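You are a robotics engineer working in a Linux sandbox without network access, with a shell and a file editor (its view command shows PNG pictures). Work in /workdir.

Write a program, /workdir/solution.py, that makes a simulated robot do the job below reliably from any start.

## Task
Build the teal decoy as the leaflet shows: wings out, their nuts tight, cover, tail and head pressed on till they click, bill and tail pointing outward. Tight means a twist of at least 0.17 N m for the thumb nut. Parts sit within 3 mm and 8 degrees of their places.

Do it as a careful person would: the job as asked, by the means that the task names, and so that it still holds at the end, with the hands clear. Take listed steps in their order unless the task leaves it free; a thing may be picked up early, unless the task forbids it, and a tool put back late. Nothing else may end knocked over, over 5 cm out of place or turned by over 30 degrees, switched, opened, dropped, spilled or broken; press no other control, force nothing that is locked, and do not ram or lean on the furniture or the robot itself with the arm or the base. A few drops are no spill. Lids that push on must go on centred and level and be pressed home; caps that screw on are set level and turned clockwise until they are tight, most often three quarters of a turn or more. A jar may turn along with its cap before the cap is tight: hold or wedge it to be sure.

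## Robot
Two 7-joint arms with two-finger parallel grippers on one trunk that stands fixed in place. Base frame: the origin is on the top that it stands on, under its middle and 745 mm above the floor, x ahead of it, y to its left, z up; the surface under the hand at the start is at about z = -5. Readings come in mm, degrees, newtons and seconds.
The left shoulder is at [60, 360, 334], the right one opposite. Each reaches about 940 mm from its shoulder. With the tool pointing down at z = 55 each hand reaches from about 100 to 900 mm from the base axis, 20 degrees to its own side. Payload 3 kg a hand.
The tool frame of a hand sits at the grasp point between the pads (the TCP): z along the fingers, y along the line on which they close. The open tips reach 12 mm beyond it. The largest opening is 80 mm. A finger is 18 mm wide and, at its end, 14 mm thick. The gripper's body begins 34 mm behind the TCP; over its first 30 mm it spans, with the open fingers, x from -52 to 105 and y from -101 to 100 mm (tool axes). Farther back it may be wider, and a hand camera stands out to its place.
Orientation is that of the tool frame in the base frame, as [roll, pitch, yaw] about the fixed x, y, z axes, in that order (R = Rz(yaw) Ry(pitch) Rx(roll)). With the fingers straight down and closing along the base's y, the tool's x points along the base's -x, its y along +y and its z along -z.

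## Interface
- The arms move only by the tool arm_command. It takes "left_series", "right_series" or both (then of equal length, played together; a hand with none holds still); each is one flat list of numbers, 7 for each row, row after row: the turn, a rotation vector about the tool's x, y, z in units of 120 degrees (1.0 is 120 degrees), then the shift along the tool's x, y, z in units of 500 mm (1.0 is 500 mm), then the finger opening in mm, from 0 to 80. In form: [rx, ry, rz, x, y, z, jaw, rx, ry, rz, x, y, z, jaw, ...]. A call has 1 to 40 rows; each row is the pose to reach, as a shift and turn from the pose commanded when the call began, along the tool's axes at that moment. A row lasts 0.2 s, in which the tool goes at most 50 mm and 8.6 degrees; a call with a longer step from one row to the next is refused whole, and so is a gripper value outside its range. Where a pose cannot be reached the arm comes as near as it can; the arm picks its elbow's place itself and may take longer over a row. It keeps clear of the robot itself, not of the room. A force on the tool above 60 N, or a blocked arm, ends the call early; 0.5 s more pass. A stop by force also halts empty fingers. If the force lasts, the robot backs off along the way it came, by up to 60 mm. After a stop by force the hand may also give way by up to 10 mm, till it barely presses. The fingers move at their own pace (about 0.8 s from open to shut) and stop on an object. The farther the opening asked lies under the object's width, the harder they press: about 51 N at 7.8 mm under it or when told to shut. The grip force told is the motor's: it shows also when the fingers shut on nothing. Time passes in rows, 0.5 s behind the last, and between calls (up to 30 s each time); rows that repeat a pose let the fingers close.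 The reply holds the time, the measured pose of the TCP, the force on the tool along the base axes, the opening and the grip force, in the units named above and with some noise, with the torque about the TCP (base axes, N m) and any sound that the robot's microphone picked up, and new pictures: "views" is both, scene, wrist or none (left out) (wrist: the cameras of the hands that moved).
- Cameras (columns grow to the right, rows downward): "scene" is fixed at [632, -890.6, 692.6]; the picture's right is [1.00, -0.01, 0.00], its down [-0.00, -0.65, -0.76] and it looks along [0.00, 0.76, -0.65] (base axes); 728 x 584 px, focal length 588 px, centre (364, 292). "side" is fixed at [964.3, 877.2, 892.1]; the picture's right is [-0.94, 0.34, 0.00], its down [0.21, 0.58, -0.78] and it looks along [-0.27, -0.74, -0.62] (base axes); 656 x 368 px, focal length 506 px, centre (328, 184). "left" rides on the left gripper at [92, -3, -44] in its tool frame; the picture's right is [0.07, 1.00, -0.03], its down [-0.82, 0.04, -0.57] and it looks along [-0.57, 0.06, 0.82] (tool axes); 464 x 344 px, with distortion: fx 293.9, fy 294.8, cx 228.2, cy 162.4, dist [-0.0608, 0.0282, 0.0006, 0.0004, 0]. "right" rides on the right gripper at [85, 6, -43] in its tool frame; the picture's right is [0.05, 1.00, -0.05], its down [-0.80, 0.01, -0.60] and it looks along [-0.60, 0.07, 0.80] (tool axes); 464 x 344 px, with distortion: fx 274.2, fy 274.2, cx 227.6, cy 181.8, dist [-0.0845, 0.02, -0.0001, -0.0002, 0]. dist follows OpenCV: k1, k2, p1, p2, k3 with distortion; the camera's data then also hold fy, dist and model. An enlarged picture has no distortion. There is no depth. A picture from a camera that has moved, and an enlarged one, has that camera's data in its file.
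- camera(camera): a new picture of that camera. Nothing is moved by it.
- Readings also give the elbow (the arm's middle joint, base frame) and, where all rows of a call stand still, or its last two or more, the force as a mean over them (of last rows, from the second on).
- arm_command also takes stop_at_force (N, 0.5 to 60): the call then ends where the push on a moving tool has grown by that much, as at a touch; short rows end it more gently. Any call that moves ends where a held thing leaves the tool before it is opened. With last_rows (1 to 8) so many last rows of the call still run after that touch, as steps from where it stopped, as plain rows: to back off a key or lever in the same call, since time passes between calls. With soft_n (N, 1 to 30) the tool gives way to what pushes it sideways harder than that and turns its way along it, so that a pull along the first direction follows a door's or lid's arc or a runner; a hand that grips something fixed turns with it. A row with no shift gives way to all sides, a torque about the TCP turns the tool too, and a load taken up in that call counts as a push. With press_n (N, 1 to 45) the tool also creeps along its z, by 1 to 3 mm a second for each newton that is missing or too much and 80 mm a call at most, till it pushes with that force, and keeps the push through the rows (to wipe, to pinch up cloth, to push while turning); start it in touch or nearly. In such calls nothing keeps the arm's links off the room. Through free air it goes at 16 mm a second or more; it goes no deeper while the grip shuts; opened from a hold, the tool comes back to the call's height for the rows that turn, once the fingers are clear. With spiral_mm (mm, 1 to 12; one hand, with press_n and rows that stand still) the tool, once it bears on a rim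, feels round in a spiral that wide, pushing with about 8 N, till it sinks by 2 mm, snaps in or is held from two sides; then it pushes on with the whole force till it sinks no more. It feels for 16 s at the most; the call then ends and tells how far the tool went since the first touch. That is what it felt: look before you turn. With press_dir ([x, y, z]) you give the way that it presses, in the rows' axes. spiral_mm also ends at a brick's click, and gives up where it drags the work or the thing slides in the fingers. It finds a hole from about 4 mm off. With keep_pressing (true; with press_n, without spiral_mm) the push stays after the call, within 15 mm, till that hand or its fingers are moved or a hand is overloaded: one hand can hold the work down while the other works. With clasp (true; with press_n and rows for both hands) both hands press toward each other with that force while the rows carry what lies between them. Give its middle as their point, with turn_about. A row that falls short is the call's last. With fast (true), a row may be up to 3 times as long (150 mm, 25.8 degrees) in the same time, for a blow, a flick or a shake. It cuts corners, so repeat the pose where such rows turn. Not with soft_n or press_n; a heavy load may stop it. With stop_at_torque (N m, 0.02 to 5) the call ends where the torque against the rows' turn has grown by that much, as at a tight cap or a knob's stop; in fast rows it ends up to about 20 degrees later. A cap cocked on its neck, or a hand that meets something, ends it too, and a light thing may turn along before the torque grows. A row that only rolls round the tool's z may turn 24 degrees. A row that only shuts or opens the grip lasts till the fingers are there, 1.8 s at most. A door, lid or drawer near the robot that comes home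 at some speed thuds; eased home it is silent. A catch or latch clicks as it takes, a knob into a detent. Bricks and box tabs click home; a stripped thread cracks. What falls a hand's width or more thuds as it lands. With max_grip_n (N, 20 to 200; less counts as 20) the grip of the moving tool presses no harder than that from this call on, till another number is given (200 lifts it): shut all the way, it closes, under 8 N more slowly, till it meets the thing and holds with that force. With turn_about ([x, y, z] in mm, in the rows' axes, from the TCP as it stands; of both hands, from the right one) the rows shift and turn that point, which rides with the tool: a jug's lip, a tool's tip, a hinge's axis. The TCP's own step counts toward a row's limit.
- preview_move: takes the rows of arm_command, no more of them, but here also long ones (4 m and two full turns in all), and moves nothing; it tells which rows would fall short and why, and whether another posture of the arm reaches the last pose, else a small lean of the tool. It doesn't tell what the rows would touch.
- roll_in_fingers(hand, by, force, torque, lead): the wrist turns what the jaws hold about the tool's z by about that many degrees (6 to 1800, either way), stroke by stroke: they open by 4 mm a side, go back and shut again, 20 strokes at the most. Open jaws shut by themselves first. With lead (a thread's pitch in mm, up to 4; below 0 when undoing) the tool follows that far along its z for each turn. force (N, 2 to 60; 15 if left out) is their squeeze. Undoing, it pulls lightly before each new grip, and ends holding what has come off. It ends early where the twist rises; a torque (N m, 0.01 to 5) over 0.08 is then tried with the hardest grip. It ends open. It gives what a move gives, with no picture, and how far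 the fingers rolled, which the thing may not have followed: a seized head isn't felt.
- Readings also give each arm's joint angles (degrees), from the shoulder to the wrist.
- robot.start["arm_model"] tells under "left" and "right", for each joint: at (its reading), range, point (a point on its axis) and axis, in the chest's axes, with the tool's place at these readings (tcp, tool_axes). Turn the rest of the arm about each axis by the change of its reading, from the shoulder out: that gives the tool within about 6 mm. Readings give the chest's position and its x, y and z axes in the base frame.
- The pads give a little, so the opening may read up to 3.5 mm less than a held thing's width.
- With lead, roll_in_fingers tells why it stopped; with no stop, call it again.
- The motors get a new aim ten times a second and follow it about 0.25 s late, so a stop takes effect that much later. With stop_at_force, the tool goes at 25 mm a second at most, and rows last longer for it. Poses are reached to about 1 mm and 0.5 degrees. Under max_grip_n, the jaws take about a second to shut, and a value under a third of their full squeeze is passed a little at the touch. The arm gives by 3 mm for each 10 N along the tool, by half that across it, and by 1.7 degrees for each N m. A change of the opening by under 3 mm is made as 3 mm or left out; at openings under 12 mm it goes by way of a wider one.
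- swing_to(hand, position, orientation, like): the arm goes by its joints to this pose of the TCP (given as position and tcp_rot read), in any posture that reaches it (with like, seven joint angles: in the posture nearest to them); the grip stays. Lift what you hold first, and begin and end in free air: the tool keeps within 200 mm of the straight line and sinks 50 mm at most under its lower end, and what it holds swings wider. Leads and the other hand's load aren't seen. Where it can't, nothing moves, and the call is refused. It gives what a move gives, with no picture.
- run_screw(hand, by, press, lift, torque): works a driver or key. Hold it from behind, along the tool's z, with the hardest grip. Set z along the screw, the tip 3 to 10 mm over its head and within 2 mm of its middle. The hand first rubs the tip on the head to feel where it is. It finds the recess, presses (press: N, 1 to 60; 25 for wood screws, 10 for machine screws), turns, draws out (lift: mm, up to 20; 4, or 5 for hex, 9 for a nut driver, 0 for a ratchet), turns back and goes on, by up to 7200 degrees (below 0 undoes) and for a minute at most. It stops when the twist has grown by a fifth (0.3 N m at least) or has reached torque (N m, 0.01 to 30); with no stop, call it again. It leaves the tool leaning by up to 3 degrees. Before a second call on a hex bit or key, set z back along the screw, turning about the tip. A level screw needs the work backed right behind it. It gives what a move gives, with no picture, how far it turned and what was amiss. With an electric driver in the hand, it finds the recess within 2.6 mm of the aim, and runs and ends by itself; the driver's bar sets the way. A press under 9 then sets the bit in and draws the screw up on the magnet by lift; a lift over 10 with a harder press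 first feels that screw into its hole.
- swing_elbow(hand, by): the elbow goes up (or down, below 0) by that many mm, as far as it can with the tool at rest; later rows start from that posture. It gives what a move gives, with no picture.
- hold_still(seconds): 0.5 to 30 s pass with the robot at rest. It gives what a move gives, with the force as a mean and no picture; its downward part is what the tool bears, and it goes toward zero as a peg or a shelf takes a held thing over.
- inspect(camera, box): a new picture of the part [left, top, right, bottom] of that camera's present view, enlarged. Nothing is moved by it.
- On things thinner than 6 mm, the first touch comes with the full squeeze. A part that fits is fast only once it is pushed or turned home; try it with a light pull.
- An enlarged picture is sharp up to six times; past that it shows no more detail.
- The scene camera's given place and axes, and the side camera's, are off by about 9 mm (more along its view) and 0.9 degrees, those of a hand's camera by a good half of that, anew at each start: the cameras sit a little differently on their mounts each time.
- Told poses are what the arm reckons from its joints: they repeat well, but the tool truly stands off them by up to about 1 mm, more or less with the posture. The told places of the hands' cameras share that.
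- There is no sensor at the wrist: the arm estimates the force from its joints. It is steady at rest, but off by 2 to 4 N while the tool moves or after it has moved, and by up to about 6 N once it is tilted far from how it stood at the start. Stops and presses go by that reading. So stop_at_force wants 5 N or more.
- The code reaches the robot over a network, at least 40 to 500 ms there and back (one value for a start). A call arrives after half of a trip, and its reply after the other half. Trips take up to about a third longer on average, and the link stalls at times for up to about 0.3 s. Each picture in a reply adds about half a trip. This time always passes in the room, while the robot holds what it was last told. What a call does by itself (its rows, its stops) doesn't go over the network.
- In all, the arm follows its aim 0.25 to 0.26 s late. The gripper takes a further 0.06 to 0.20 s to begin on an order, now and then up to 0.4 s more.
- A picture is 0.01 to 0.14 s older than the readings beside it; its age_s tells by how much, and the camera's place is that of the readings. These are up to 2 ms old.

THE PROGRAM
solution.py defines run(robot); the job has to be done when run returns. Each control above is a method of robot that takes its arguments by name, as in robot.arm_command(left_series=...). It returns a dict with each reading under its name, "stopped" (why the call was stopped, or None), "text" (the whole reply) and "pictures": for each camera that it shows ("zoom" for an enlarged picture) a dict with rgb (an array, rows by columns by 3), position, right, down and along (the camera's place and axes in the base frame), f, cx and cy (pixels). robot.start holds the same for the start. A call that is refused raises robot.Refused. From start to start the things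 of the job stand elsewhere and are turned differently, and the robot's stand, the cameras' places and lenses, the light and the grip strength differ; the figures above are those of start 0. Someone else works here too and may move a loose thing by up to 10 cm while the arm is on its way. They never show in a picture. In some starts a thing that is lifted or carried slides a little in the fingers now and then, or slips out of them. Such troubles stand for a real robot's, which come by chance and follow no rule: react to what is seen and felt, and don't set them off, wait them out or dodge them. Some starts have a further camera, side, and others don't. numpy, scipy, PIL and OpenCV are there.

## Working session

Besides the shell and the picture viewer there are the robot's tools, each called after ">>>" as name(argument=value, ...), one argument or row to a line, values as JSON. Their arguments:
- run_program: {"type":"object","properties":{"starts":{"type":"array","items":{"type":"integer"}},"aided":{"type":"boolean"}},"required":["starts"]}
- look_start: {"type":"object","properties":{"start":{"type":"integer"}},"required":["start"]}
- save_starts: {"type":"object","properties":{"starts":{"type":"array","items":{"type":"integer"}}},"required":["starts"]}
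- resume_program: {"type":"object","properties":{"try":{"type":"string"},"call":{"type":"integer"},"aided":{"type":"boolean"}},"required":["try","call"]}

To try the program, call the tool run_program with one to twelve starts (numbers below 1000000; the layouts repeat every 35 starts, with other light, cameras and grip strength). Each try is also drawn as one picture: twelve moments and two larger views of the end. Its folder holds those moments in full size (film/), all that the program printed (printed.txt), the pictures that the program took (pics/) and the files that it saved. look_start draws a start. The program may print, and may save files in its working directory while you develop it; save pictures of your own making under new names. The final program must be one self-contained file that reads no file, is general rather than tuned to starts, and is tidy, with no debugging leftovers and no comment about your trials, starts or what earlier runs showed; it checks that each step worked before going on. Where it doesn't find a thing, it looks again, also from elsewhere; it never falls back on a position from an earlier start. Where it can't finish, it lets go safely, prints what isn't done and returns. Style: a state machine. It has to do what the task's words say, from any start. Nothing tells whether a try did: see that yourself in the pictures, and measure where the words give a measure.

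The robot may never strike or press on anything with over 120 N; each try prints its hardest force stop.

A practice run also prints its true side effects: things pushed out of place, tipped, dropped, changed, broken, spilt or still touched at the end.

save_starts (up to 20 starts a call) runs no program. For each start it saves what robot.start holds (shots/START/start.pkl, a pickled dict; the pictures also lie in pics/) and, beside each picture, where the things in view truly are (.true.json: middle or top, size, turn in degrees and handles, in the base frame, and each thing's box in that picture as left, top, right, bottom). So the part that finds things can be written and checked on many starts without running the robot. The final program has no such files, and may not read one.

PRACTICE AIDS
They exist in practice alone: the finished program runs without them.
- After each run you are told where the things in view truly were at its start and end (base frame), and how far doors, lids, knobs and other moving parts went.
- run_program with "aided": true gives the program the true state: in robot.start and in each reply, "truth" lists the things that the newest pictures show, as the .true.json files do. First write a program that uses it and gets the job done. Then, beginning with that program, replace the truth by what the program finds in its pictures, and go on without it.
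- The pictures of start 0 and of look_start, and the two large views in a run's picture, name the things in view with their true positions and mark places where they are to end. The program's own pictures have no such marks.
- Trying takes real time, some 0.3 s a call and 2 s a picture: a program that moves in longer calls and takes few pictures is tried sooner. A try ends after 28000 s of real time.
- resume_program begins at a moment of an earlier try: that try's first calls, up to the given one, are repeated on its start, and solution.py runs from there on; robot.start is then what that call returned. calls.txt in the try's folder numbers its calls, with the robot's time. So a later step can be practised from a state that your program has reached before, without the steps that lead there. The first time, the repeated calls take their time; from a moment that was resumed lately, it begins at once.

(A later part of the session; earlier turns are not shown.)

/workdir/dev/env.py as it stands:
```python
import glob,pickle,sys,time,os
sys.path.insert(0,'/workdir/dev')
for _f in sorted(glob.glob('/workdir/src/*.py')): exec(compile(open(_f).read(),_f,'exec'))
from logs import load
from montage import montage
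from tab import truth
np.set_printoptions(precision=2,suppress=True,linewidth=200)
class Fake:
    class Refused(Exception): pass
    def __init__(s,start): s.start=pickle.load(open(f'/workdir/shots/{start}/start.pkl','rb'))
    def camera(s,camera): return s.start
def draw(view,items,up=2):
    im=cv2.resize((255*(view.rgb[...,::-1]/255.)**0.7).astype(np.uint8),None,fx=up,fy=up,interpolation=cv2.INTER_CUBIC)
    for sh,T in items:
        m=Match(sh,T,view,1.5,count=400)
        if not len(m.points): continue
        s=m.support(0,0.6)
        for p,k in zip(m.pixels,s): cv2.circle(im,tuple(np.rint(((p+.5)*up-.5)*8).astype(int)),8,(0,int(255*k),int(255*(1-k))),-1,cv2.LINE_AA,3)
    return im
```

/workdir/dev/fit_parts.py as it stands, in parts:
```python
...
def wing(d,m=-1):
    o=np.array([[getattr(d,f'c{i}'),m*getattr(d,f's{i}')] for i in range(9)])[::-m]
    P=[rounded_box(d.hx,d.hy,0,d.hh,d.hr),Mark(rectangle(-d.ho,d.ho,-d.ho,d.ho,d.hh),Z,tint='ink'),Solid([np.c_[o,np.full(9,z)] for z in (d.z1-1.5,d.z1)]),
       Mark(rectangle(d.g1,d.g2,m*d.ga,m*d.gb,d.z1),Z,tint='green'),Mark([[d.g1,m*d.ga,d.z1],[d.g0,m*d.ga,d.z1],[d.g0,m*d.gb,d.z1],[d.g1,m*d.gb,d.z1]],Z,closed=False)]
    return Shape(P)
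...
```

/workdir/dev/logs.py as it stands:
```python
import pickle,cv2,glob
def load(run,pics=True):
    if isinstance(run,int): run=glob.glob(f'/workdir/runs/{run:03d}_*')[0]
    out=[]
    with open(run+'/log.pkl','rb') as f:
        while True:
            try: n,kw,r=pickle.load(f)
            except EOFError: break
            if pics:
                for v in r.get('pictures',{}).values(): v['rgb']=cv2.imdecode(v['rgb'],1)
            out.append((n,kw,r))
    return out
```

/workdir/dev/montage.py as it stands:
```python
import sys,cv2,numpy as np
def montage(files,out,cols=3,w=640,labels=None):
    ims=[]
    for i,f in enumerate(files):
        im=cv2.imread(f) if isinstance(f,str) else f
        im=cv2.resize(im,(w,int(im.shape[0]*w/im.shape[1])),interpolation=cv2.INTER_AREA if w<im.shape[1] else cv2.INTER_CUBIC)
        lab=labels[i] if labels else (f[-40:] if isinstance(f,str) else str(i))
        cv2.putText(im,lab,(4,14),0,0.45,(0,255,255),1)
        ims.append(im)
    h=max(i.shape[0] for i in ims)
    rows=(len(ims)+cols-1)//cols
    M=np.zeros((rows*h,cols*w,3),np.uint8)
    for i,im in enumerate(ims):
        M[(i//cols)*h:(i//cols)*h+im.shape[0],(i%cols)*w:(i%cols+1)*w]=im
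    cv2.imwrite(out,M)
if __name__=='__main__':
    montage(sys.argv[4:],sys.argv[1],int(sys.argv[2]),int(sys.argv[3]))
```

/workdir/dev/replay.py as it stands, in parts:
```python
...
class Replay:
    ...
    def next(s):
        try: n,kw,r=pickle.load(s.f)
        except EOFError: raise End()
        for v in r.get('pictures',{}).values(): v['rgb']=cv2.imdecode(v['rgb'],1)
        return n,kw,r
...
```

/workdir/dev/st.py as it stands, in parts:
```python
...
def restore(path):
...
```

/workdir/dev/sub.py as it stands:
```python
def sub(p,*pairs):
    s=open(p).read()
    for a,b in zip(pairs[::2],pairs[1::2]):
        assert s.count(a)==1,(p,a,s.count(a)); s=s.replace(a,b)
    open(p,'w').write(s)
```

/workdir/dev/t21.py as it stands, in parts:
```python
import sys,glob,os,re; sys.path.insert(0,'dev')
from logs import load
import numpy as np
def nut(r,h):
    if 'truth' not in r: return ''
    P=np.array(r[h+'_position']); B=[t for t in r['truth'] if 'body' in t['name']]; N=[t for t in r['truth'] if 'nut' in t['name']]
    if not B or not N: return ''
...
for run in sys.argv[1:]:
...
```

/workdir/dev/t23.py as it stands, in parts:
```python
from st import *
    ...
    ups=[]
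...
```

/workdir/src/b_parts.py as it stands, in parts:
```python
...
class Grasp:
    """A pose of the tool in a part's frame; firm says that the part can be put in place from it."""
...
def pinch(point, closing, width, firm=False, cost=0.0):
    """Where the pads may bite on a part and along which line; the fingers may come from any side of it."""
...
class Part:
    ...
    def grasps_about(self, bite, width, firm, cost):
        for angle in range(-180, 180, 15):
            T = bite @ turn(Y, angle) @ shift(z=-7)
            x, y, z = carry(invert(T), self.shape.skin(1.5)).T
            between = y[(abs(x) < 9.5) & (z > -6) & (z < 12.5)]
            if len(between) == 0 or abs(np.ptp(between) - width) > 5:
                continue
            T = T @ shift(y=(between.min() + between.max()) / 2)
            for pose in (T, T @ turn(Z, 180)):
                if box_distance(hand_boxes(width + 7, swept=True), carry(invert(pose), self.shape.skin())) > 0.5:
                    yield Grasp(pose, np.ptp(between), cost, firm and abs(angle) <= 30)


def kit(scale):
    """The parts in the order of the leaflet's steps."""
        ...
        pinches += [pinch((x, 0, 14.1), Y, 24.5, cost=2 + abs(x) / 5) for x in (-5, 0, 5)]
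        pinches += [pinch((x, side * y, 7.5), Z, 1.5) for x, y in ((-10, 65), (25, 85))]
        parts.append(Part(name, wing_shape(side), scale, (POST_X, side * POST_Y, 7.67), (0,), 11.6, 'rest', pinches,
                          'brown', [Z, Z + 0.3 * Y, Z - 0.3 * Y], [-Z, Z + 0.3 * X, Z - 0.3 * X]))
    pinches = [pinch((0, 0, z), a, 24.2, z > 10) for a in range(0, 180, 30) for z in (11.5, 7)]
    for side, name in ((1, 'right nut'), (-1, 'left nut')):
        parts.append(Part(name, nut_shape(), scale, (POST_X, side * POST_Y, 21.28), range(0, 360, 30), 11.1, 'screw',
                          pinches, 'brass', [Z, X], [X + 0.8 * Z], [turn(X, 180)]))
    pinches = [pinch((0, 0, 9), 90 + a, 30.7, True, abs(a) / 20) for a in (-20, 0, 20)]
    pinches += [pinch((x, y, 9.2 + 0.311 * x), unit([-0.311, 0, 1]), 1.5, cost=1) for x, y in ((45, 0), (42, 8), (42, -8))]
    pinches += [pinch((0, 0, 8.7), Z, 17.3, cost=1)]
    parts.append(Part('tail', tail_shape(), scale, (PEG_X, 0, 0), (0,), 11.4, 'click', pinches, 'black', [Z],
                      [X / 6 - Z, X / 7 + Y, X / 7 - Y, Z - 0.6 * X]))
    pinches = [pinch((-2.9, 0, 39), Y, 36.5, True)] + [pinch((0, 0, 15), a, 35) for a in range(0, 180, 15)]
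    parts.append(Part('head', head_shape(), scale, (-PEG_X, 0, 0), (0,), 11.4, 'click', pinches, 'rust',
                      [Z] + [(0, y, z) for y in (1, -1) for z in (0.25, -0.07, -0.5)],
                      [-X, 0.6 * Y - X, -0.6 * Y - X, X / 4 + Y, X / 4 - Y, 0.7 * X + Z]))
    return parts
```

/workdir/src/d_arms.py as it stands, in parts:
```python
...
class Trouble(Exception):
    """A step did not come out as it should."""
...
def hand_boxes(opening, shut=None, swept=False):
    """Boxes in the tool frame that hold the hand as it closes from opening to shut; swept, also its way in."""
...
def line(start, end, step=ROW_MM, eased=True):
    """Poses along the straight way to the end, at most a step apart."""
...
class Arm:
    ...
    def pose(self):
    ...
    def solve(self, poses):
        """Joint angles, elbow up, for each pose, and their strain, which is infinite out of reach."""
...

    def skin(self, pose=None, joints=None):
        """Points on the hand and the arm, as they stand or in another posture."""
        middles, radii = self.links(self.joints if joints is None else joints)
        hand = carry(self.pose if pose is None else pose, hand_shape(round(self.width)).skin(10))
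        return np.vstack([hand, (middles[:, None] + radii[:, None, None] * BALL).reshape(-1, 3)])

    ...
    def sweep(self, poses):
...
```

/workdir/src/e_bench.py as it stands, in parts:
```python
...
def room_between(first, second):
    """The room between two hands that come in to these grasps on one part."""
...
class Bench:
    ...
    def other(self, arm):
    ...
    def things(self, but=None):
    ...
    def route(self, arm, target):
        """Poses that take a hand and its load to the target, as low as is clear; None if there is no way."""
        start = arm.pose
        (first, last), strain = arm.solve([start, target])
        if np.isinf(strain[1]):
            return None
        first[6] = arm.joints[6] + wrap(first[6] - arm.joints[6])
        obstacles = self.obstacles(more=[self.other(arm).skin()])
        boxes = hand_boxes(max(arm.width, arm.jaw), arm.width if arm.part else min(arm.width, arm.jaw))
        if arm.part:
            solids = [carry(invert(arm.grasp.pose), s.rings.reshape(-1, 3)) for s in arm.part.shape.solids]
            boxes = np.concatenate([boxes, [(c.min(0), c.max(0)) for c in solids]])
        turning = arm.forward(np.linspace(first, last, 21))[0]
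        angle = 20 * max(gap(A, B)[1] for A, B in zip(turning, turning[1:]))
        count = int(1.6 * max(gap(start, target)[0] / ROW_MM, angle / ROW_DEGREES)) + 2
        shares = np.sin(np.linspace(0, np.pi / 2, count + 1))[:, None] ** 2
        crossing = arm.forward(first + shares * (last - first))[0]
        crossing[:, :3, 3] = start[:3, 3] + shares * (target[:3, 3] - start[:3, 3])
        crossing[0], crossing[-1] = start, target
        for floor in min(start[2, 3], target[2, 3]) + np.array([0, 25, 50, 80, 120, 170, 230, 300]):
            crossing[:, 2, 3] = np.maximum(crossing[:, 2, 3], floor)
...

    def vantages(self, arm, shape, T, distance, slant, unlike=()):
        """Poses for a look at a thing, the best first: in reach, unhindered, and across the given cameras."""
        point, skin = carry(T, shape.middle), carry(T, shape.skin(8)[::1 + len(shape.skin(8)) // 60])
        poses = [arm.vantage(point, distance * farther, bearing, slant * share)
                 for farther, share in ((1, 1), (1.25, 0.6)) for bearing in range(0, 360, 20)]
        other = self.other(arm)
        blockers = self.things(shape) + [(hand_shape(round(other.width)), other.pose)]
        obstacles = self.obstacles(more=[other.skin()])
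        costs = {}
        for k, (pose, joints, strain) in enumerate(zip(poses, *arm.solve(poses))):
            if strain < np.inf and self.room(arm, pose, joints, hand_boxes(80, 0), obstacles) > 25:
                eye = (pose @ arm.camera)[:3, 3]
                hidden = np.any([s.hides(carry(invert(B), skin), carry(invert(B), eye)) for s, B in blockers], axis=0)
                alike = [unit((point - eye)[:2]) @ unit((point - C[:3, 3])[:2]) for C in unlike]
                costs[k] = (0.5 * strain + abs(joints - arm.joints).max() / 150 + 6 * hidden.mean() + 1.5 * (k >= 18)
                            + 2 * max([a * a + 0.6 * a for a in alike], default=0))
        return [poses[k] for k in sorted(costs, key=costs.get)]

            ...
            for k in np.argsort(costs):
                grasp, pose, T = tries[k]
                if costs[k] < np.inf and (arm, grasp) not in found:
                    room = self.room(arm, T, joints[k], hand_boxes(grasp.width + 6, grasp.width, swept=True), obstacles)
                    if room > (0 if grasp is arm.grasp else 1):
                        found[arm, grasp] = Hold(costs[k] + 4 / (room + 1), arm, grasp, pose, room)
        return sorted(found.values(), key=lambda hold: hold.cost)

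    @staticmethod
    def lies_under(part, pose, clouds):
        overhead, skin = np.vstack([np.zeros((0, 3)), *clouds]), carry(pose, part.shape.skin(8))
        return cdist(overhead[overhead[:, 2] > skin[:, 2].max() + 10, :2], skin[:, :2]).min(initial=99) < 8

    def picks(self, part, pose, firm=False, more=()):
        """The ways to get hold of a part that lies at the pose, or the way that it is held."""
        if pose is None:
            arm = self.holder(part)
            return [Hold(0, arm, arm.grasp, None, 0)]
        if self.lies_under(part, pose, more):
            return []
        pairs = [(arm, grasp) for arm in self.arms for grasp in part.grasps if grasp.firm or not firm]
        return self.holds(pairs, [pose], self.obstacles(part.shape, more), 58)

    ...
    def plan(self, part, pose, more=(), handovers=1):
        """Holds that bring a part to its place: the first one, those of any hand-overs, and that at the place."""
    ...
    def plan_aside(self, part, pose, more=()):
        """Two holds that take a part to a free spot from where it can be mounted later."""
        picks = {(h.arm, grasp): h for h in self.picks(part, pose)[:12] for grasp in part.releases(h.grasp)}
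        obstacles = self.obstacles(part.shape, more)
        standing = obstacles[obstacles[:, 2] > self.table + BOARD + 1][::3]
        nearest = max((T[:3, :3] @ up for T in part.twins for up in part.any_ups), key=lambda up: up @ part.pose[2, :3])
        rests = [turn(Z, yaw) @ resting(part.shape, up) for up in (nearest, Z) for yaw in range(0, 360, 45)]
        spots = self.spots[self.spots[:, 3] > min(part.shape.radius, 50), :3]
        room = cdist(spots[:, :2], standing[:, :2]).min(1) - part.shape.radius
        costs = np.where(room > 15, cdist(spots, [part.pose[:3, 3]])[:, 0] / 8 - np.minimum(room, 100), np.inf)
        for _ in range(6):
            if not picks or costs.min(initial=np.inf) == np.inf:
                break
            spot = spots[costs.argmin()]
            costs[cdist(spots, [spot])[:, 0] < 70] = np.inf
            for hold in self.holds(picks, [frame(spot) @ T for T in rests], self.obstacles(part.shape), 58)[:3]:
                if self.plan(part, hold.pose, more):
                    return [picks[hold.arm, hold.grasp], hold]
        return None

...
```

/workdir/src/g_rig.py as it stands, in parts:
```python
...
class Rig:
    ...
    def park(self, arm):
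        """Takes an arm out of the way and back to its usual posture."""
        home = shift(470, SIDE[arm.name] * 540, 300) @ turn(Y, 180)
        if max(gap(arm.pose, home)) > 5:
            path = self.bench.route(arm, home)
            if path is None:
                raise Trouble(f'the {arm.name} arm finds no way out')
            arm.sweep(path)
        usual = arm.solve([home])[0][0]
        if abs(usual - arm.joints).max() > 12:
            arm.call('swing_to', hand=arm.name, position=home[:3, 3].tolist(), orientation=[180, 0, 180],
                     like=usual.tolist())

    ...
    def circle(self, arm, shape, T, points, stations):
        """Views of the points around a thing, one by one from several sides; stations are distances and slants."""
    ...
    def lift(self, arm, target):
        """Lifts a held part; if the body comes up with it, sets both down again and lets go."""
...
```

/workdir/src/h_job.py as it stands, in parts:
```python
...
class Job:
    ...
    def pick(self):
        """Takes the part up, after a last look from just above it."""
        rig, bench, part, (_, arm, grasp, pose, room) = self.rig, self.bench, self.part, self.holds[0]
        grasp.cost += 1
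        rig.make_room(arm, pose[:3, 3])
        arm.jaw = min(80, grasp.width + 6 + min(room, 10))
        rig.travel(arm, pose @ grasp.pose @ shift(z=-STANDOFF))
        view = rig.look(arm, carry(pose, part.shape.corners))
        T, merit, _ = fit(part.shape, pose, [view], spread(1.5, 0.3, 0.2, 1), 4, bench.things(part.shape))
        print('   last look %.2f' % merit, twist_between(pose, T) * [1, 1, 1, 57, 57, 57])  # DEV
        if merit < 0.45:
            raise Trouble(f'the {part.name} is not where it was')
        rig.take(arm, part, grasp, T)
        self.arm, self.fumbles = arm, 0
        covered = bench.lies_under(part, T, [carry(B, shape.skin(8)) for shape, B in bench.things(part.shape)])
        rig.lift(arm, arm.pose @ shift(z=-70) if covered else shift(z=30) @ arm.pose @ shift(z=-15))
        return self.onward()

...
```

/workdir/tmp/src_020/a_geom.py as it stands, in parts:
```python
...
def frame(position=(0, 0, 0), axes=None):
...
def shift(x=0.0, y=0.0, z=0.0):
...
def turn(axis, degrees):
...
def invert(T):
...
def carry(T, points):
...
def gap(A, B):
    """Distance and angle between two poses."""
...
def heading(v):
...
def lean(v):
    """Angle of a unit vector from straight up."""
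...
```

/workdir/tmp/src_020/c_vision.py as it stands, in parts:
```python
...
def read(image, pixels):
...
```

```bash
cd /workdir && python3 - <<'E'
import sys; sys.path.insert(0,'dev')
from sub import sub
sub('src/b_parts.py',"""    pinches = [pinch((0, 0, 9), 90 + a, 30.7, True, abs(a) / 20) for a in (-20, 0, 20)]
""","""    pinches = [pinch((0, 0, z), 90 + a, 30.7, z > 6, abs(a) / 20 + abs(z - 9) / 5)
               for z, a in ((9, 0), (9, 20), (9, -20), (12.5, 0), (5.5, 0))]
""","((45, 0), (42, 8), (42, -8))","((50, 0), (44, 8), (44, -8))")
E
python3 dev/t25.py;  timeout 560 python3 dev/t23.py tail
```

```text
[602.03 -18.77  58.72] 19.434508268816227
40 [('r', 0), ('l', 0), ('l', 0), ('r', 0), ('r', 0), ('l', 0), ('l', 0), ('r', 0), ('r', 0), ('l', 0), ('l', 0), ('r', 0), ('l', 0), ('r', 0), ('l', 0), ('l', 15), ('l', 15), ('l', -15), ('l', -15), ('l', -15), ('l', -15), ('r', 15), ('r', 15), ('r', -15), ('r', -15), ('r', 0), ('r', -15), ('r', -15), ('l', 15), ('l', -15), ('r', 15), ('l', 15), ('l', -15), ('l', -15), ('r', -15), ('l', -15), ('r', -15), ('r', -15), ('r', -15), ('r', 15)]
19 Counter({1: 10, 17: 9})
once 0 []
mid 0 248 0
9 Counter({31: 6, 32: 3})
once 0 []
mid 0 61 0
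tail [0.01 0.02 1.  ] 000 000 000  2s
tail [0.15 0.99 0.02] XXX XXX XXX  75s
tail [ 0.15 -0.06 -0.99] XXX XXX XXX  78s
tail [ 0.15 -0.99  0.01] XXX XXX XXX  74s
tail [ 0.03 -0.98  0.22] XXX XXX XXX  75s
```

```bash
cd /workdir && cat > dev/t24.py <<'E'
from env import *
p=kit(1)[8]
F=[g for g in p.grasps if g.firm and abs(g.pose[0,1])<0.01 and g.pose[2,3]>17]
print([ (round(lean(-g.pose[:3,2])*np.sign(g.pose[0,2]+1e-6)),int(np.sign(g.pose[0,0]))) for g in F])
for g in [g for g in p.grasps if g.width<5 and g.pose[1,2]>=-1e-6]+[g for g in p.grasps if 5<g.width<20 and g.pose[1,2]>=-1e-6][::5]:
    print(carry(g.pose,7*Z).round(),round(heading(g.pose[:3,2])),np.array([room_between(g,f) for f in F]).round())
E
python3 dev/t24.py
```

```text
[(30, -1), (30, 1), (15, -1), (15, 1), (0, -1), (0, 1), (-15, -1), (-15, 1), (-30, 1)]
[50.  0. 25.] 61 [0. 0. 0. 0. 0. 0. 0. 0. 0.]
[50.  0. 25.] 76 [0. 0. 0. 0. 0. 0. 0. 0. 0.]
[50.  0. 25.] 76 [0. 0. 0. 0. 0. 0. 0. 0. 0.]
[50.  0. 25.] 90 [0. 0. 0. 0. 0. 0. 0. 0. 0.]
[50.  0. 25.] 90 [0. 0. 0. 0. 0. 0. 0. 0. 0.]
[50.  0. 25.] 104 [2. 0. 0. 0. 0. 0. 0. 0. 0.]
[50.  0. 25.] 104 [9. 0. 0. 0. 0. 0. 0. 0. 0.]
[50.  0. 25.] 119 [5. 0. 3. 0. 0. 0. 0. 0. 0.]
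[50.  0. 25.] 119 [15.  0.  3.  0.  0.  0.  0.  0.  0.]
[50.  0. 25.] 134 [10.  0.  8.  0.  0.  0.  0.  0.  0.]
[50.  0. 25.] 134 [15.  0.  8.  0.  0.  0.  0.  0.  0.]
[50.  0. 25.] 149 [15.  0. 11.  0.  0.  0.  0.  0.  0.]
[50.  0. 25.] 149 [15.  0. 13.  0.  0.  0.  0.  0.  0.]
[50.  0. 25.] 164 [15.  0. 15.  0.  0.  0.  0.  0.  0.]
[50.  0. 25.] 164 [15.  0. 15.  0.  0.  0.  0.  0.  0.]
[50.  0. 25.] 180 [15.  0. 15.  0.  0.  0.  0.  0.  0.]
[50.  0. 25.] 180 [15.  0. 15.  0.  0.  0.  0.  0.  0.]
[44.  8. 23.] 76 [0. 0. 0. 0. 0. 0. 0. 0. 0.]
[44.  8. 23.] 76 [0. 0. 0. 0. 0. 0. 0. 0. 0.]
[44.  8. 23.] 90 [0. 0. 0. 0. 0. 0. 0. 0. 0.]
[44.  8. 23.] 90 [0. 0. 0. 0. 0. 0. 0. 0. 0.]
[44.  8. 23.] 104 [0. 0. 0. 0. 0. 0. 0. 0. 0.]
[44.  8. 23.] 104 [1. 0. 0. 0. 0. 0. 0. 0. 0.]
[44.  8. 23.] 119 [5. 0. 2. 0. 0. 0. 0. 0. 0.]
[44.  8. 23.] 119 [9. 0. 2. 0. 0. 0. 0. 0. 0.]
[44.  8. 23.] 134 [8. 0. 3. 0. 0. 0. 0. 0. 0.]
[44.  8. 23.] 134 [14.  0.  3.  0.  0.  0.  0.  0.  0.]
[44.  8. 23.] 149 [15.  0.  9.  0.  0.  0.  0.  0.  0.]
[44.  8. 23.] 149 [15.  0.  9.  0.  0.  0.  0.  0.  0.]
[44.  8. 23.] 164 [15.  0. 12.  0.  0.  0.  0.  0.  0.]
[44.  8. 23.] 164 [15.  0. 12.  0.  0.  0.  0.  0.  0.]
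[44.  8. 23.] 180 [15.  0. 14.  0.  0.  0.  0.  0.  0.]
[44.  8. 23.] 180 [15.  0. 14.  0.  0.  0.  0.  0.  0.]
[44. -8. 23.] 46 [0. 0. 0. 0. 0. 0. 0. 0. 0.]
[44. -8. 23.] 61 [0. 0. 0. 0. 0. 0. 0. 0. 0.]
[44. -8. 23.] 61 [0. 0. 0. 0. 0. 0. 0. 0. 0.]
[44. -8. 23.] 76 [0. 0. 0. 0. 0. 0. 0. 0. 0.]
[44. -8. 23.] 76 [0. 0. 0. 0. 0. 0. 0. 0. 0.]
[44. -8. 23.] 90 [0. 0. 0. 0. 0. 0. 0. 0. 0.]
[44. -8. 23.] 90 [0. 0. 0. 0. 0. 0. 0. 0. 0.]
[44. -8. 23.] 104 [5. 5. 0. 0. 0. 0. 0. 0. 0.]
[44. -8. 23.] 104 [15.  8.  0.  0.  0.  0.  0.  0.  0.]
[44. -8. 23.] 119 [5. 0. 3. 0. 0. 0. 0. 0. 0.]
[44. -8. 23.] 119 [15.  0.  3.  0.  0.  0.  0.  0.  0.]
[44. -8. 23.] 134 [11.  0.  4.  0.  0.  0.  0.  0.  0.]
[44. -8. 23.] 134 [15.  0.  4.  0.  0.  0.  0.  0.  0.]
[44. -8. 23.] 149 [15.  0. 10.  0.  0.  0.  0.  0.  0.]
[44. -8. 23.] 149 [15.  0. 11.  0.  0.  0.  0.  0.  0.]
[44. -8. 23.] 164 [15.  0. 12.  0.  0.  0.  0.  0.  0.]
[44. -8. 23.] 164 [15.  0. 12.  0.  0.  0.  0.  0.  0.]
[44. -8. 23.] 180 [15.  0. 14.  0.  0.  0.  0.  0.  0.]
[44. -8. 23.] 180 [15.  0. 14.  0.  0.  0.  0.  0.  0.]
[0. 0. 9.] 0 [0. 0. 0. 0. 0. 0. 0. 0. 6.]
[0. 0. 9.] 30 [0. 0. 0. 0. 0. 0. 0. 0. 0.]
[0. 0. 9.] 75 [0. 0. 0. 0. 0. 0. 0. 0. 0.]
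[0. 0. 9.] 105 [0. 0. 0. 0. 0. 0. 0. 0. 0.]
```

```bash
cd /workdir && python3 - <<'E'
import sys; sys.path.insert(0,'dev')
from sub import sub
sub('src/b_parts.py',"((50, 0), (44, 8), (44, -8))","((52, 0), (47, 6), (47, -6))",
"for angle in range(-180, 180, 15):","for angle in (*range(-180, 180, 15), -5, 5):")
E
python3 dev/t25.py;  timeout 560 python3 dev/t23.py tail
```

```text
[602.03 -18.77  58.72] 19.434508268816227
68 [('r', 0), ('l', 0), ('l', 0), ('r', 0), ('l', 5), ('r', -5), ('l', -5), ('l', -5), ('r', 5), ('r', 0), ('l', 0), ('l', 0), ('r', -5), ('r', 0), ('l', 5), ('r', -5), ('l', -5), ('l', -5), ('r', 5), ('r', -5), ('r', 0), ('l', 0), ('l', 0), ('r', 0), ('l', 0), ('r', 0), ('l', 0), ('r', 5), ('l', 5), ('l', 5), ('l', -5), ('l', 15), ('l', -5), ('r', -5), ('r', -5), ('l', 5), ('r', 5), ('l', 15), ('l', -5), ('r', -5), ('l', -5), ('l', -15), ('r', 5), ('l', -15), ('l', -15), ('l', -15), ('r', 15), ('l', 5), ('r', 15), ('r', -15), ('r', -15), ('r', 0), ('r', -15), ('r', -15), ('r', -5), ('r', 5), ('l', 15), ('l', -15), ('r', 15), ('l', 15), ('l', -15), ('l', -15), ('r', -15), ('l', -15), ('r', -15), ('r', -15), ('r', -15), ('r', 15)]
17 Counter({17: 9, 1: 8})
once 0 []
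mid 28 280 24
9 Counter({31: 6, 32: 3})
once 0 []
mid 28 66 14
tail [0.01 0.02 1.  ] 000 000 000  3s
tail [0.15 0.99 0.02] 222 22X 222  108s
tail [ 0.15 -0.06 -0.99] 222 222 222  108s
tail [ 0.15 -0.99  0.01] 222 222 222  104s
tail [ 0.03 -0.98  0.22] 222 222 222  99s
```

```bash
cd /workdir && python3 - <<'E'
import sys; sys.path.insert(0,'dev')
from sub import sub
sub('src/e_bench.py',"self.picks(part, pose)[:12]","self.picks(part, pose)[:24]")
E
(python3 dev/t23.py nut > tmp/a.txt &) ; timeout 500 python3 dev/t14.py 2>&1 | cut -c1-220 | awk '/FAIL|ASIDE|rror/{print} END{print NR}'; cat tmp/a.txt; python3 dev/build.py logwrap
```

```text
start12 11s battery l0/27 l0/5; motor l1/22 l0/3; receiver l0/17 l0/5; cover l14/4 l14/3; wing ASIDE r0/10 r0/9; nut ASIDE r44/2 r14/2; wing r5/4 r0/4; wing r0/2 r0/4; nut r0/6 r0/5; nut l0/7 l0/5; tail l14/3 l14/6; head
start14 7s battery l0/40 l0/3; motor l1/27 l0/2; receiver l1/1 r39/5 r0/5; cover l4/7 l4/4; wing ASIDE r2/9 r0/9; wing l15/3 l15/4; wing r0/3 r0/4; nut r2/9 r0/5; nut r1/7 r0/5; tail l13/4 l14/2; head l11/15 r72/25 r0/25
start22 11s battery l0/40 l0/3; motor ASIDE l1/8 l0/11; motor l14/9 r58/3 r0/3; receiver l0/27 l0/5; cover l0/5 l0/4; wing ASIDE r0/5 r0/3; head ASIDE l3/14 l4/15; wing r0/5 r0/4; wing r0/3 r0/4; nut r1/8 r0/6; nut r1/8 
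_start7 12s battery l0/40 l0/2; motor l0/36 l0/2; receiver l1/21 r90/5 r0/5; cover r8/5 r0/4; wing ASIDE r2/12 r0/9; wing r1/5 r0/3; wing r0/3 r0/3; nut r2/7 r0/5; nut r1/2 l90/6 l0/6; tail r1/5 r0/4; head l11/13 r58/26 
_start8 11s battery l0/40 l0/5; motor l13/8 r44/3 r0/3; receiver l15/13 r83/5 r0/5; cover l2/6 l0/4; head ASIDE r11/13 r10/15; wing r0/5 r0/4; wing l3/8 l0/4; nut r1/6 r0/5; nut r0/7 r0/5; tail l0/7 l0/4; head r10/15 l44
10
right nut [-0.01 -0.01 -1.  ] 111 111 111  9s
right nut [0.01 0.02 1.  ] 000 000 000  3s
right nut [0.96 0.28 0.01] aaa aXX aaa  36s
1938 lines
```

>>> run_program(
  starts=[12,22,5,9],
  aided=true,
)

```text
start 12: the program ran to its end; ended at 1558 s after 416 calls; force stops 0; side effects: none; picture: runs/022_start12/film.png
truly, at the start (base frame, mm): teal decoy body middle [590.0, 81.0, 49.0], turned 96.0 degrees; decoy battery pack middle [640.0, 303.0, 40.0], turned 65.0 degrees; wing motor middle [547.0, 443.0, 35.0], turned -153.0 degrees; remote receiver middle [689.0, 391.0, 18.0], turned 167.0 degrees; decoy wing middle [619.0, -297.0, 13.0], turned -161.0 degrees; decoy wing middle [563.0, -136.0, 18.0], turned -87.0 degrees; back cover middle [558.0, 342.0, 24.0], turned -42.0 degrees; thumb nut middle [723.0, -159.0, 18.0], turned -100.0 degrees; thumb nut middle [738.0, -320.0, 12.0], turned 7.0 degrees; decoy tail middle [443.0, 396.0, 27.0], turned 155.0 degrees; decoy head middle [475.0, 314.0, 44.0], turned 89.0 degrees; orange parts board middle [548.0, 364.0, 6.0], turned 99.0 degrees; wing board middle [607.0, -206.0, 8.0], turned 98.0 degrees
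truly, at the end (base frame, mm): teal decoy body middle [589.0, 79.0, 49.0], turned 94.0 degrees; decoy battery pack middle [591.0, 52.0, 54.0], turned 94.0 degrees; wing motor middle [589.0, 88.0, 60.0], turned 94.0 degrees; remote receiver middle [587.0, 117.0, 65.0], turned 94.0 degrees; decoy wing middle [472.0, 72.0, 80.0], turned 94.0 degrees; decoy wing middle [706.0, 87.0, 80.0], turned 94.0 degrees; back cover middle [589.0, 80.0, 77.0], turned 94.0 degrees; thumb nut middle [545.0, 68.0, 94.0], turned -98.0 degrees; thumb nut middle [634.0, 75.0, 94.0], turned 108.0 degrees; decoy tail middle [581.0, 192.0, 80.0], turned 95.0 degrees; decoy head middle [596.0, -26.0, 97.0], turned 93.0 degrees; orange t-shirt middle [457.0, 717.0, 27.0], its own corners (two of the hem, then the upper outer ends) [[519.0, 596.0, 2.0], [460.0, 816.0, 1.0], [366.0, 699.0, 4.0], [424.0, 634.0, 1.0]], the middle of its top edge [376.0, 731.0, 13.0], 18% lying open; orange parts board middle [548.0, 364.0, 6.0], turned 99.0 degrees
troubles 0 | The decoy is built. | real 1632 cpu 81

start 22: the program ran to its end; ended at 1450 s after 424 calls; force stops 0; side effects: none; picture: runs/022_start22/film.png
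truly, at the start (base frame, mm): teal decoy body middle [555.0, 21.0, 43.0], turned -168.0 degrees; decoy battery pack middle [634.0, 384.0, 34.0], turned 13.0 degrees; wing motor middle [689.0, 492.0, 11.0], turned -88.0 degrees; remote receiver middle [549.0, 461.0, 23.0], turned -123.0 degrees; decoy wing middle [546.0, -301.0, 14.0], turned 105.0 degrees; decoy wing middle [561.0, -188.0, 14.0], turned -121.0 degrees; back cover middle [542.0, 379.0, 17.0], turned -50.0 degrees; thumb nut middle [696.0, -280.0, 14.0], turned 88.0 degrees; thumb nut middle [687.0, -166.0, 14.0], turned 159.0 degrees; decoy tail middle [381.0, 406.0, 21.0], turned 65.0 degrees; decoy head middle [525.0, 212.0, 13.0], turned -147.0 degrees; wing board middle [590.0, -220.0, 4.0], turned 91.0 degrees; orange parts board middle [509.0, 376.0, 0.0], turned 111.0 degrees
truly, at the end (base frame, mm): teal decoy body middle [553.0, 18.0, 43.0], turned -171.0 degrees; decoy battery pack middle [580.0, 23.0, 48.0], turned -171.0 degrees; wing motor middle [544.0, 17.0, 53.0], turned -170.0 degrees; remote receiver middle [515.0, 12.0, 58.0], turned 9.0 degrees; decoy wing middle [571.0, -96.0, 73.0], turned -171.0 degrees; decoy wing middle [535.0, 132.0, 73.0], turned -171.0 degrees; back cover middle [552.0, 18.0, 70.0], turned -171.0 degrees; thumb nut middle [554.0, 62.0, 87.0], turned 142.0 degrees; thumb nut middle [568.0, -24.0, 87.0], turned 92.0 degrees; decoy tail middle [444.0, 0.0, 73.0], turned -170.0 degrees; decoy head middle [655.0, 35.0, 90.0], turned -171.0 degrees; orange t-shirt middle [431.0, 727.0, 22.0], its own corners (two of the hem, then the upper outer ends) [[489.0, 605.0, -4.0], [437.0, 827.0, -4.0], [339.0, 712.0, -2.0], [396.0, 646.0, -5.0]], the middle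 of its top edge [351.0, 744.0, 7.0], 18% lying open; orange parts board middle [509.0, 376.0, 0.0], turned 111.0 degrees
troubles 0 | The decoy is built. | real 1548 cpu 73

start 5: the program ran to its end; ended at 1587 s after 424 calls; force stops 0; side effects: none; picture: runs/022_start5/film.png
truly, at the start (base frame, mm): teal decoy body middle [467.0, -83.0, 41.0], turned -162.0 degrees; decoy battery pack middle [634.0, 380.0, 32.0], turned -41.0 degrees; wing motor middle [690.0, 228.0, 26.0], turned -37.0 degrees; remote receiver middle [638.0, 236.0, 21.0], turned 82.0 degrees; decoy wing middle [613.0, -311.0, 9.0], turned 114.0 degrees; decoy wing middle [584.0, -216.0, 9.0], turned -63.0 degrees; back cover middle [478.0, 112.0, 4.0], turned -5.0 degrees; thumb nut middle [715.0, -379.0, -1.0], turned -127.0 degrees; thumb nut middle [687.0, -172.0, 10.0], turned 152.0 degrees; decoy tail middle [470.0, 312.0, 18.0], turned -92.0 degrees; decoy head middle [592.0, 115.0, 10.0], turned -96.0 degrees; wing board middle [614.0, -246.0, 0.0], turned 106.0 degrees; orange parts board middle [559.0, 281.0, -3.0], turned 98.0 degrees
truly, at the end (base frame, mm): teal decoy body middle [467.0, -83.0, 41.0], turned -173.0 degrees; decoy battery pack middle [494.0, -79.0, 46.0], turned -173.0 degrees; wing motor middle [458.0, -84.0, 52.0], turned -173.0 degrees; remote receiver middle [429.0, -88.0, 57.0], turned 7.0 degrees; decoy wing middle [481.0, -201.0, 72.0], turned -173.0 degrees; decoy wing middle [452.0, 35.0, 72.0], turned -173.0 degrees; back cover middle [466.0, -83.0, 69.0], turned -173.0 degrees; thumb nut middle [469.0, -37.0, 87.0], turned 153.0 degrees; thumb nut middle [480.0, -126.0, 87.0], turned 29.0 degrees; decoy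 tail middle [353.0, -97.0, 73.0], turned -173.0 degrees; decoy head middle [573.0, -70.0, 90.0], turned -173.0 degrees; orange t-shirt middle [489.0, 646.0, 19.0], its own corners (two of the hem, then the upper outer ends) [[545.0, 523.0, -7.0], [498.0, 746.0, -7.0], [398.0, 633.0, -5.0], [453.0, 566.0, -7.0]], the middle of its top edge [410.0, 665.0, 4.0], 18% lying open; orange parts board middle [559.0, 281.0, -3.0], turned 98.0 degrees; wing board middle [614.0, -246.0, 0.0], turned 106.0 degrees
troubles 0 | The decoy is built. | real 1764 cpu 72

start 9: the program ran to its end; ended at 496 s after 205 calls; force stops 0; side effects: td wing port is still touched; picture: runs/022_start9/film.png
truly, at the start (base frame, mm): teal decoy body middle [446.0, 45.0, 47.0], turned -179.0 degrees; decoy battery pack middle [598.0, 245.0, 39.0], turned -12.0 degrees; wing motor middle [598.0, 433.0, 33.0], turned 96.0 degrees; remote receiver middle [580.0, 383.0, 28.0], turned -50.0 degrees; decoy wing middle [537.0, -337.0, 16.0], turned -104.0 degrees; decoy wing middle [501.0, -195.0, 15.0], turned -106.0 degrees; back cover middle [533.0, 309.0, 22.0], turned 120.0 degrees; thumb nut middle [681.0, -229.0, 18.0], turned 48.0 degrees; thumb nut middle [681.0, -372.0, 18.0], turned 92.0 degrees; decoy tail middle [435.0, 410.0, 26.0], turned -17.0 degrees; decoy head middle [475.0, 220.0, 18.0], turned -96.0 degrees; orange parts board middle [528.0, 336.0, 4.0], turned 87.0 degrees; wing board middle [553.0, -292.0, 8.0], turned 88.0 degrees
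truly, at the end (base frame, mm): teal decoy body middle [445.0, 45.0, 47.0], turned -179.0 degrees; decoy battery pack middle [473.0, 45.0, 52.0], turned 1.0 degrees; wing motor middle [436.0, 45.0, 58.0], turned -179.0 degrees; remote receiver middle [407.0, 45.0, 63.0], turned -179.0 degrees; decoy wing middle [447.0, -71.0, 74.0], turned -179.0 degrees; decoy wing middle [501.0, -192.0, 60.0], turned -106.0 degrees; back cover middle [444.0, 45.0, 75.0], turned 1.0 degrees; thumb nut middle [681.0, -229.0, 18.0], turned 48.0 degrees; thumb nut middle [681.0, -372.0, 18.0], turned 92.0 degrees; decoy tail middle [435.0, 410.0, 26.0], turned -17.0 degrees; decoy head middle [475.0, 220.0, 18.0], turned -96.0 degrees; wing board middle [553.0, -292.0, 8.0], turned 88.0 degrees; orange t-shirt middle [488.0, 698.0, 26.0], its own corners (two of the hem, then the upper outer ends) [[538.0, 572.0, 0.0], [500.0, 797.0, 0.0], [395.0, 689.0, 2.0], [448.0, 619.0, -1.0]], the middle of its top edge [409.0, 720.0, 11.0], 18% lying open; orange parts board middle [528.0, 336.0, 4.0], turned 87.0 degrees; decoy leaflet middle [175.0, 11.0, 131.0], turned 94.0 degrees
troubles 10 | Trouble: the right arm finds no way out | real 476 cpu 57
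```

```bash
cd /workdir && sed -n '/^EXAMINE left wing/,$p' runs/022_start9/out.txt | cut -c1-200 | head -24; for s in 12 22 5; do grep -E "turns|wedged|roll_in|eased" runs/022_start$s/out.txt | grep -v "^   turns" | sed 's/.*roll_in_fingers\] fingers rolled://; s/ | strokes//; s/stopped: the twist at the wrist//' | tr '\n' ';' | cut -c1-700; echo; done; python3 dev/t21.py 022_start5 | cut -c1-170 | sed "s/'lead': 1.0//"
```

```text
EXAMINE left wing  #195 t=470
   examined 0.74 [ 500.22 -195.25   16.39] 16.0
PLAN left wing  #199 t=481
   plan False [('right', 1.4, 4.5, 16), ('right', 1.0, 3.6, 0)]
PICK left wing  #199 t=481
   last look 0.72 [ 0.33  0.38 -0.01 -0.08  0.07  0.05]
   took 26.0 27.2 [-1.2  1.7  1. ] [0.23 0.38]
   lifted [-0.6 -1.2 -1.8]
ALIGN left wing  #205 t=496
Trouble: the right arm finds no way out
RECOVER left wing  #205 t=496
Trouble: the right arm finds no way out
RECOVER left wing  #205 t=496
Trouble: the right arm finds no way out
RECOVER left wing  #205 t=496
Trouble: the right arm finds no way out
RECOVER left wing  #205 t=496
Trouble: the right arm finds no way out
RECOVER left wing  #205 t=496
Trouble: the right arm finds no way out
RECOVER left wing  #205 t=496
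Trouble: the right arm finds no way out
RECOVER left wing  #205 t=496
Trouble: the right arm finds no way out
 720.0: 5; 720.0: 5; 720.0: 5; 1.0: 2 |  rose to the torque asked for;   wedged True; 10.0: 2 |  rose to the torque asked for; 720.0: 6; 720.0: 6; 720.0: 6; 1.0: 2 |  rose to the torque asked for;   wedged True; 3.0: 3 |  rose to the torque asked for;

 720.0: 6; 720.0: 6; 355.0: 5 |  rose to the torque asked for;   wedged True; 15.0: 2 |  rose to the torque asked for; 720.0: 5; 720.0: 5; 322.0: 4 |  rose to the torque asked for;   wedged True; 10.0: 2 |  rose to the torque asked for;

 720.0: 5; 720.0: 5; 720.0: 5; 89.0: 3 |  rose to the torque asked for;   wedged True; 45.0: 2; 1.0: 2 |  rose to the torque asked for;   wedged True; 1.0: 2 |  rose to the torque asked for; 720.0: 5; 720.0: 5; 720.0: 5; 87.0: 3 |  rose to the torque asked for;   wedged True; 45.0: 2; 1.0: 2 |  rose to the torque asked for;   wedged True; 33.0: 2 |  rose to the torque asked for;

022_start5 239 r {'by': 720, 'force': 18, 'torque': 0.08, } | nutz 52 yaw 325 body -163 -> nutz 50 yaw 321 body -163 tq -0.03 dt 51 [None, 720.0, 5]
022_start5 241 r {'by': 720, 'force': 18, 'torque': 0.08, } | nutz 50 yaw 321 body -163 -> nutz 48 yaw 322 body -165 tq 0.0 dt 57 [None, 720.0, 5]
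022_start5 243 r {'by': 720, 'force': 18, 'torque': 0.08, } | nutz 48 yaw 322 body -165 -> nutz 46 yaw 321 body -165 tq -0.06 dt 60 [None, 720.0, 5]
022_start5 245 r {'by': 720, 'force': 18, 'torque': 0.08, } | nutz 46 yaw 321 body -165 -> nutz 46 yaw 211 body -166 tq 0.11 dt 24 ['the twist at the wrist ros
022_start5 256 r {'by': 45, 'force': 60, 'torque': 0.29, } | nutz 46 yaw 211 body -166 -> nutz 46 yaw 202 body -168 tq -0.15 dt 17 [None, 45.0, 2]
022_start5 262 r {'by': 720, 'force': 18, 'torque': 0.08, } | nutz 46 yaw 202 body -168 -> nutz 46 yaw 202 body -168 tq 0.05 dt 13 ['the twist at the wrist ros
022_start5 273 r {'by': 45, 'force': 60, 'torque': 0.23, } | nutz 46 yaw 202 body -168 -> nutz 46 yaw 201 body -169 tq 0.08 dt 13 ['the twist at the wrist rose
022_start5 298 r {'by': 720, 'force': 18, 'torque': 0.08, } | nutz 52 yaw 88 body -169 -> nutz 50 yaw 88 body -169 tq 0.12 dt 50 [None, 720.0, 5]
022_start5 300 r {'by': 720, 'force': 18, 'torque': 0.08, } | nutz 50 yaw 88 body -169 -> nutz 48 yaw 89 body -169 tq 0.0 dt 60 [None, 720.0, 5]
022_start5 302 r {'by': 720, 'force': 18, 'torque': 0.08, } | nutz 48 yaw 89 body -169 -> nutz 46 yaw 91 body -170 tq -0.03 dt 59 [None, 720.0, 5]
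022_start5 304 r {'by': 720, 'force': 18, 'torque': 0.08, } | nutz 46 yaw 91 body -170 -> nutz 46 yaw 341 body -170 tq -0.08 dt 25 ['the twist at the wrist ros
022_start5 316 l {'by': 45, 'force': 60, 'torque': 0.29, } | nutz 46 yaw 341 body -170 -> nutz 46 yaw 326 body -172 tq 0.05 dt 15 [None, 45.0, 2]
022_start5 322 l {'by': 720, 'force': 18, 'torque': 0.08, } | nutz 46 yaw 325 body -171 -> nutz 46 yaw 326 body -171 tq 0.05 dt 13 ['the twist at the wrist ros
022_start5 333 l {'by': 45, 'force': 60, 'torque': 0.23, } | nutz 46 yaw 326 body -171 -> nutz 46 yaw 325 body -172 tq -0.01 dt 16 ['the twist at the wrist ros
```

```bash
cd /workdir && cat dev/replay.py && python3 - <<'E'
import sys; sys.path.insert(0,'dev')
from sub import sub
sub('src/e_bench.py','''        obstacles = self.obstacles(more=[self.other(arm).skin()])
        boxes = hand_boxes(max(arm.width, arm.jaw), arm.width if arm.part else min(arm.width, arm.jaw))
        if arm.part:
            solids = [carry(invert(arm.grasp.pose), s.rings.reshape(-1, 3)) for s in arm.part.shape.solids]
            boxes = np.concatenate([boxes, [(c.min(0), c.max(0)) for c in solids]])
''','''        boxes, obstacles = arm.boxes(), self.obstacles(more=[self.other(arm).skin()])
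''','''    def vantages(''','''    def way_out(self, arm):
        """Where a short straight move brings a hand that is hemmed in, with the most room all the way."""
        boxes, obstacles = arm.boxes(), self.obstacles(more=[self.other(arm).skin()])
        steps = [40 * Z, *circle(30, 25, 12), *circle(40, 0, 12)]
        reached = arm.solve([frame(step) @ arm.pose for step in steps])[1] < np.inf
        room = np.array([[self.room(arm, frame(share * step) @ arm.pose, arm.joints, boxes, obstacles)
                          for share in (0.2, 0.4, 0.6, 0.8, 1)] for step in steps])
        return frame(steps[np.argmax(room.mean(1) + 3 * room.min(1) + 10 * reached)]) @ arm.pose

    def vantages(''')
sub('src/d_arms.py','''    def skin(self, pose=None''','''    def boxes(self):
        """Boxes in the tool frame that hold the hand and its load."""
        boxes = hand_boxes(max(self.width, self.jaw), self.width if self.part else min(self.width, self.jaw))
        for solid in self.part.shape.solids if self.part else ():
            corners = carry(invert(self.grasp.pose), solid.rings.reshape(-1, 3))
            boxes = np.concatenate([boxes, [(corners.min(0), corners.max(0))]])
        return boxes

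    def skin(self, pose=None''')
sub('src/g_rig.py','''        if max(gap(arm.pose, home)) > 5:
            path = self.bench.route(arm, home)
            if path is None:
                raise Trouble(f'the {arm.name} arm finds no way out')
            arm.sweep(path)
''','''        for _ in range(5):
            if max(gap(arm.pose, home)) < 5:
                break
            arm.sweep(self.bench.route(arm, home) or line(arm.pose, self.bench.way_out(arm)))
        else:
            raise Trouble(f'the {arm.name} arm finds no way out')
''')
E
cat > dev/t26.py <<'E'
from st import *
job,b,L=restore('runs/022_start9/state_195.pkl'); p=b.parts[5]; a=b.arms[1]
H=b.plan(p,p.pose); L=[l for l in L if l[0]!='refused']
a.readings.update(L[204][2]); a.part,a.grasp=p,Grasp(invert(p.pose)@a.pose,27,0,True); a.jaw=0; a.readings.update(L[205][2])
home=shift(470,-540,300)@turn(Y,180); O=b.obstacles()
print([round(b.room(a,shift(z=z)@a.pose,a.joints,a.boxes(),O)) for z in range(0,100,10)], b.route(a,home) is None)
T=b.way_out(a); print(T[:3,3]-a.pose[:3,3],a.pose[:3,3],a.joints,a.solve([a.pose,home])); a.readings['right_position']=T[:3,3]; print(b.route(a,home) is None)
E
python3 dev/t26.py
```

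```text
"""Replays a logged try through the program that made it; gives the Job as it stood at a call."""
import sys,os,pickle,time,resource,cv2,numpy as np
sys.path.insert(0,'/workdir/dev')
class End(BaseException): pass
class Replay:
    class Refused(Exception): pass
    def __init__(s,run,until):
        s.f=open(run+'/log.pkl','rb'); s.start=s.next()[2]; s.n=0; s.until=until; s.last=s.start
    def next(s):
        try: n,kw,r=pickle.load(s.f)
        except EOFError: raise End()
        for v in r.get('pictures',{}).values(): v['rgb']=cv2.imdecode(v['rgb'],1)
        return n,kw,r
    def __getattr__(s,name):
        def call(**kw):
            if s.n>=s.until: raise End()
            n,_,r=s.next()
            if n=='refused': raise s.Refused(r['text'])
            assert n==name,(s.n,n,name); s.n+=1; s.last=r; return r
        return call
def replay(run,until=10**6):
    src=open(run+'/solution.py').read().split('\n\nimport pickle, base64')[0]
    G={}; exec(compile(src,run+'/solution.py','exec'),G)
    np.set_printoptions(precision=2,suppress=True,linewidth=200)
    job=G['Job'](Replay(run,until))
    try: job.run()
    except End: pass
    return job,G
if __name__=='__main__':
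    t=time.time(); job,G=replay(sys.argv[1],int(sys.argv[2]))
    print('time',time.time()-t,'max rss MB',resource.getrusage(resource.RUSAGE_SELF).ru_maxrss/1024)
[18, 8, 0, 1, 11, 21, 31, 40, 40, 40] True
[  0. -40.   0.] [ 572.4 -200.2   74.2] [   1.4   27.2   18.4  124.1  -39.    40.6 -114.4] (array([[  19.34,   25.66,    0.51,  125.18,  -27.48,   36.56, -121.87],
       [ -20.5 ,  -14.96,   -3.12,  140.09,   -0.98,   54.86,  -22.94]]), array([0.36, 0.27]))
False
```

```bash
cd /workdir && python3 - <<'E'
import sys; sys.path.insert(0,'dev')
from sub import sub
sub('src/h_job.py','''        covered = bench.lies_under(part, T, [carry(B, shape.skin(8)) for shape, B in bench.things(part.shape)])
        rig.lift(arm, arm.pose @ shift(z=-70) if covered else shift(z=30) @ arm.pose @ shift(z=-15))
''','''        lifts = (step for step in (30 * Z - 15 * arm.pose[:3, 2], 25 * Z) if bench.leeway(arm, step).min() > 1)
        rig.lift(arm, frame(next(lifts, 10 * Z)) @ arm.pose)
''')
s=open('src/e_bench.py').read()
i=s.index('    def way_out('); j=s.index('    def vantages(')
s=s[:i]+'''    def leeway(self, arm, step):
        """The room that a hand and its load have along a short straight step."""
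        boxes, obstacles = arm.boxes(), self.obstacles(more=[self.other(arm).skin()])
        return np.array([self.room(arm, frame(share * step) @ arm.pose, arm.joints, boxes, obstacles)
                         for share in np.linspace(0.3, 1, 8)])

    def way_out(self, arm):
        """Where a short step brings a hand that is hemmed in, with the most room all the way."""
        steps = [40 * Z, *circle(30, 25, 12), *circle(40, 0, 12)]
        reached = arm.solve([frame(step) @ arm.pose for step in steps])[1] < np.inf
        room = np.array([self.leeway(arm, step) for step in steps])
        return frame(steps[np.argmax(room.mean(1) + 3 * room.min(1) + 10 * reached)]) @ arm.pose

'''+s[j:]
open('src/e_bench.py','w').write(s)
sub('src/e_bench.py','''    @staticmethod
    def lies_under(part, pose, clouds):
        overhead, skin = np.vstack([np.zeros((0, 3)), *clouds]), carry(pose, part.shape.skin(8))
        return cdist(overhead[overhead[:, 2] > skin[:, 2].max() + 10, :2], skin[:, :2]).min(initial=99) < 8

''','','''        if self.lies_under(part, pose, more):
''','''        if any(cdist(wing[:, :2], carry(pose, part.shape.skin(8))[:, :2]).min() < 8 for wing in more):
''')
E
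python3 dev/t26.py && python3 dev/build.py logwrap
```

```text
[18, 8, 0, 1, 11, 21, 31, 40, 40, 40] True
[  0. -40.   0.] [ 572.4 -200.2   74.2] [   1.4   27.2   18.4  124.1  -39.    40.6 -114.4] (array([[  19.34,   25.66,    0.51,  125.18,  -27.48,   36.56, -121.87],
       [ -20.5 ,  -14.96,   -3.12,  140.09,   -0.98,   54.86,  -22.94]]), array([0.36, 0.27]))
False
1951 lines
```

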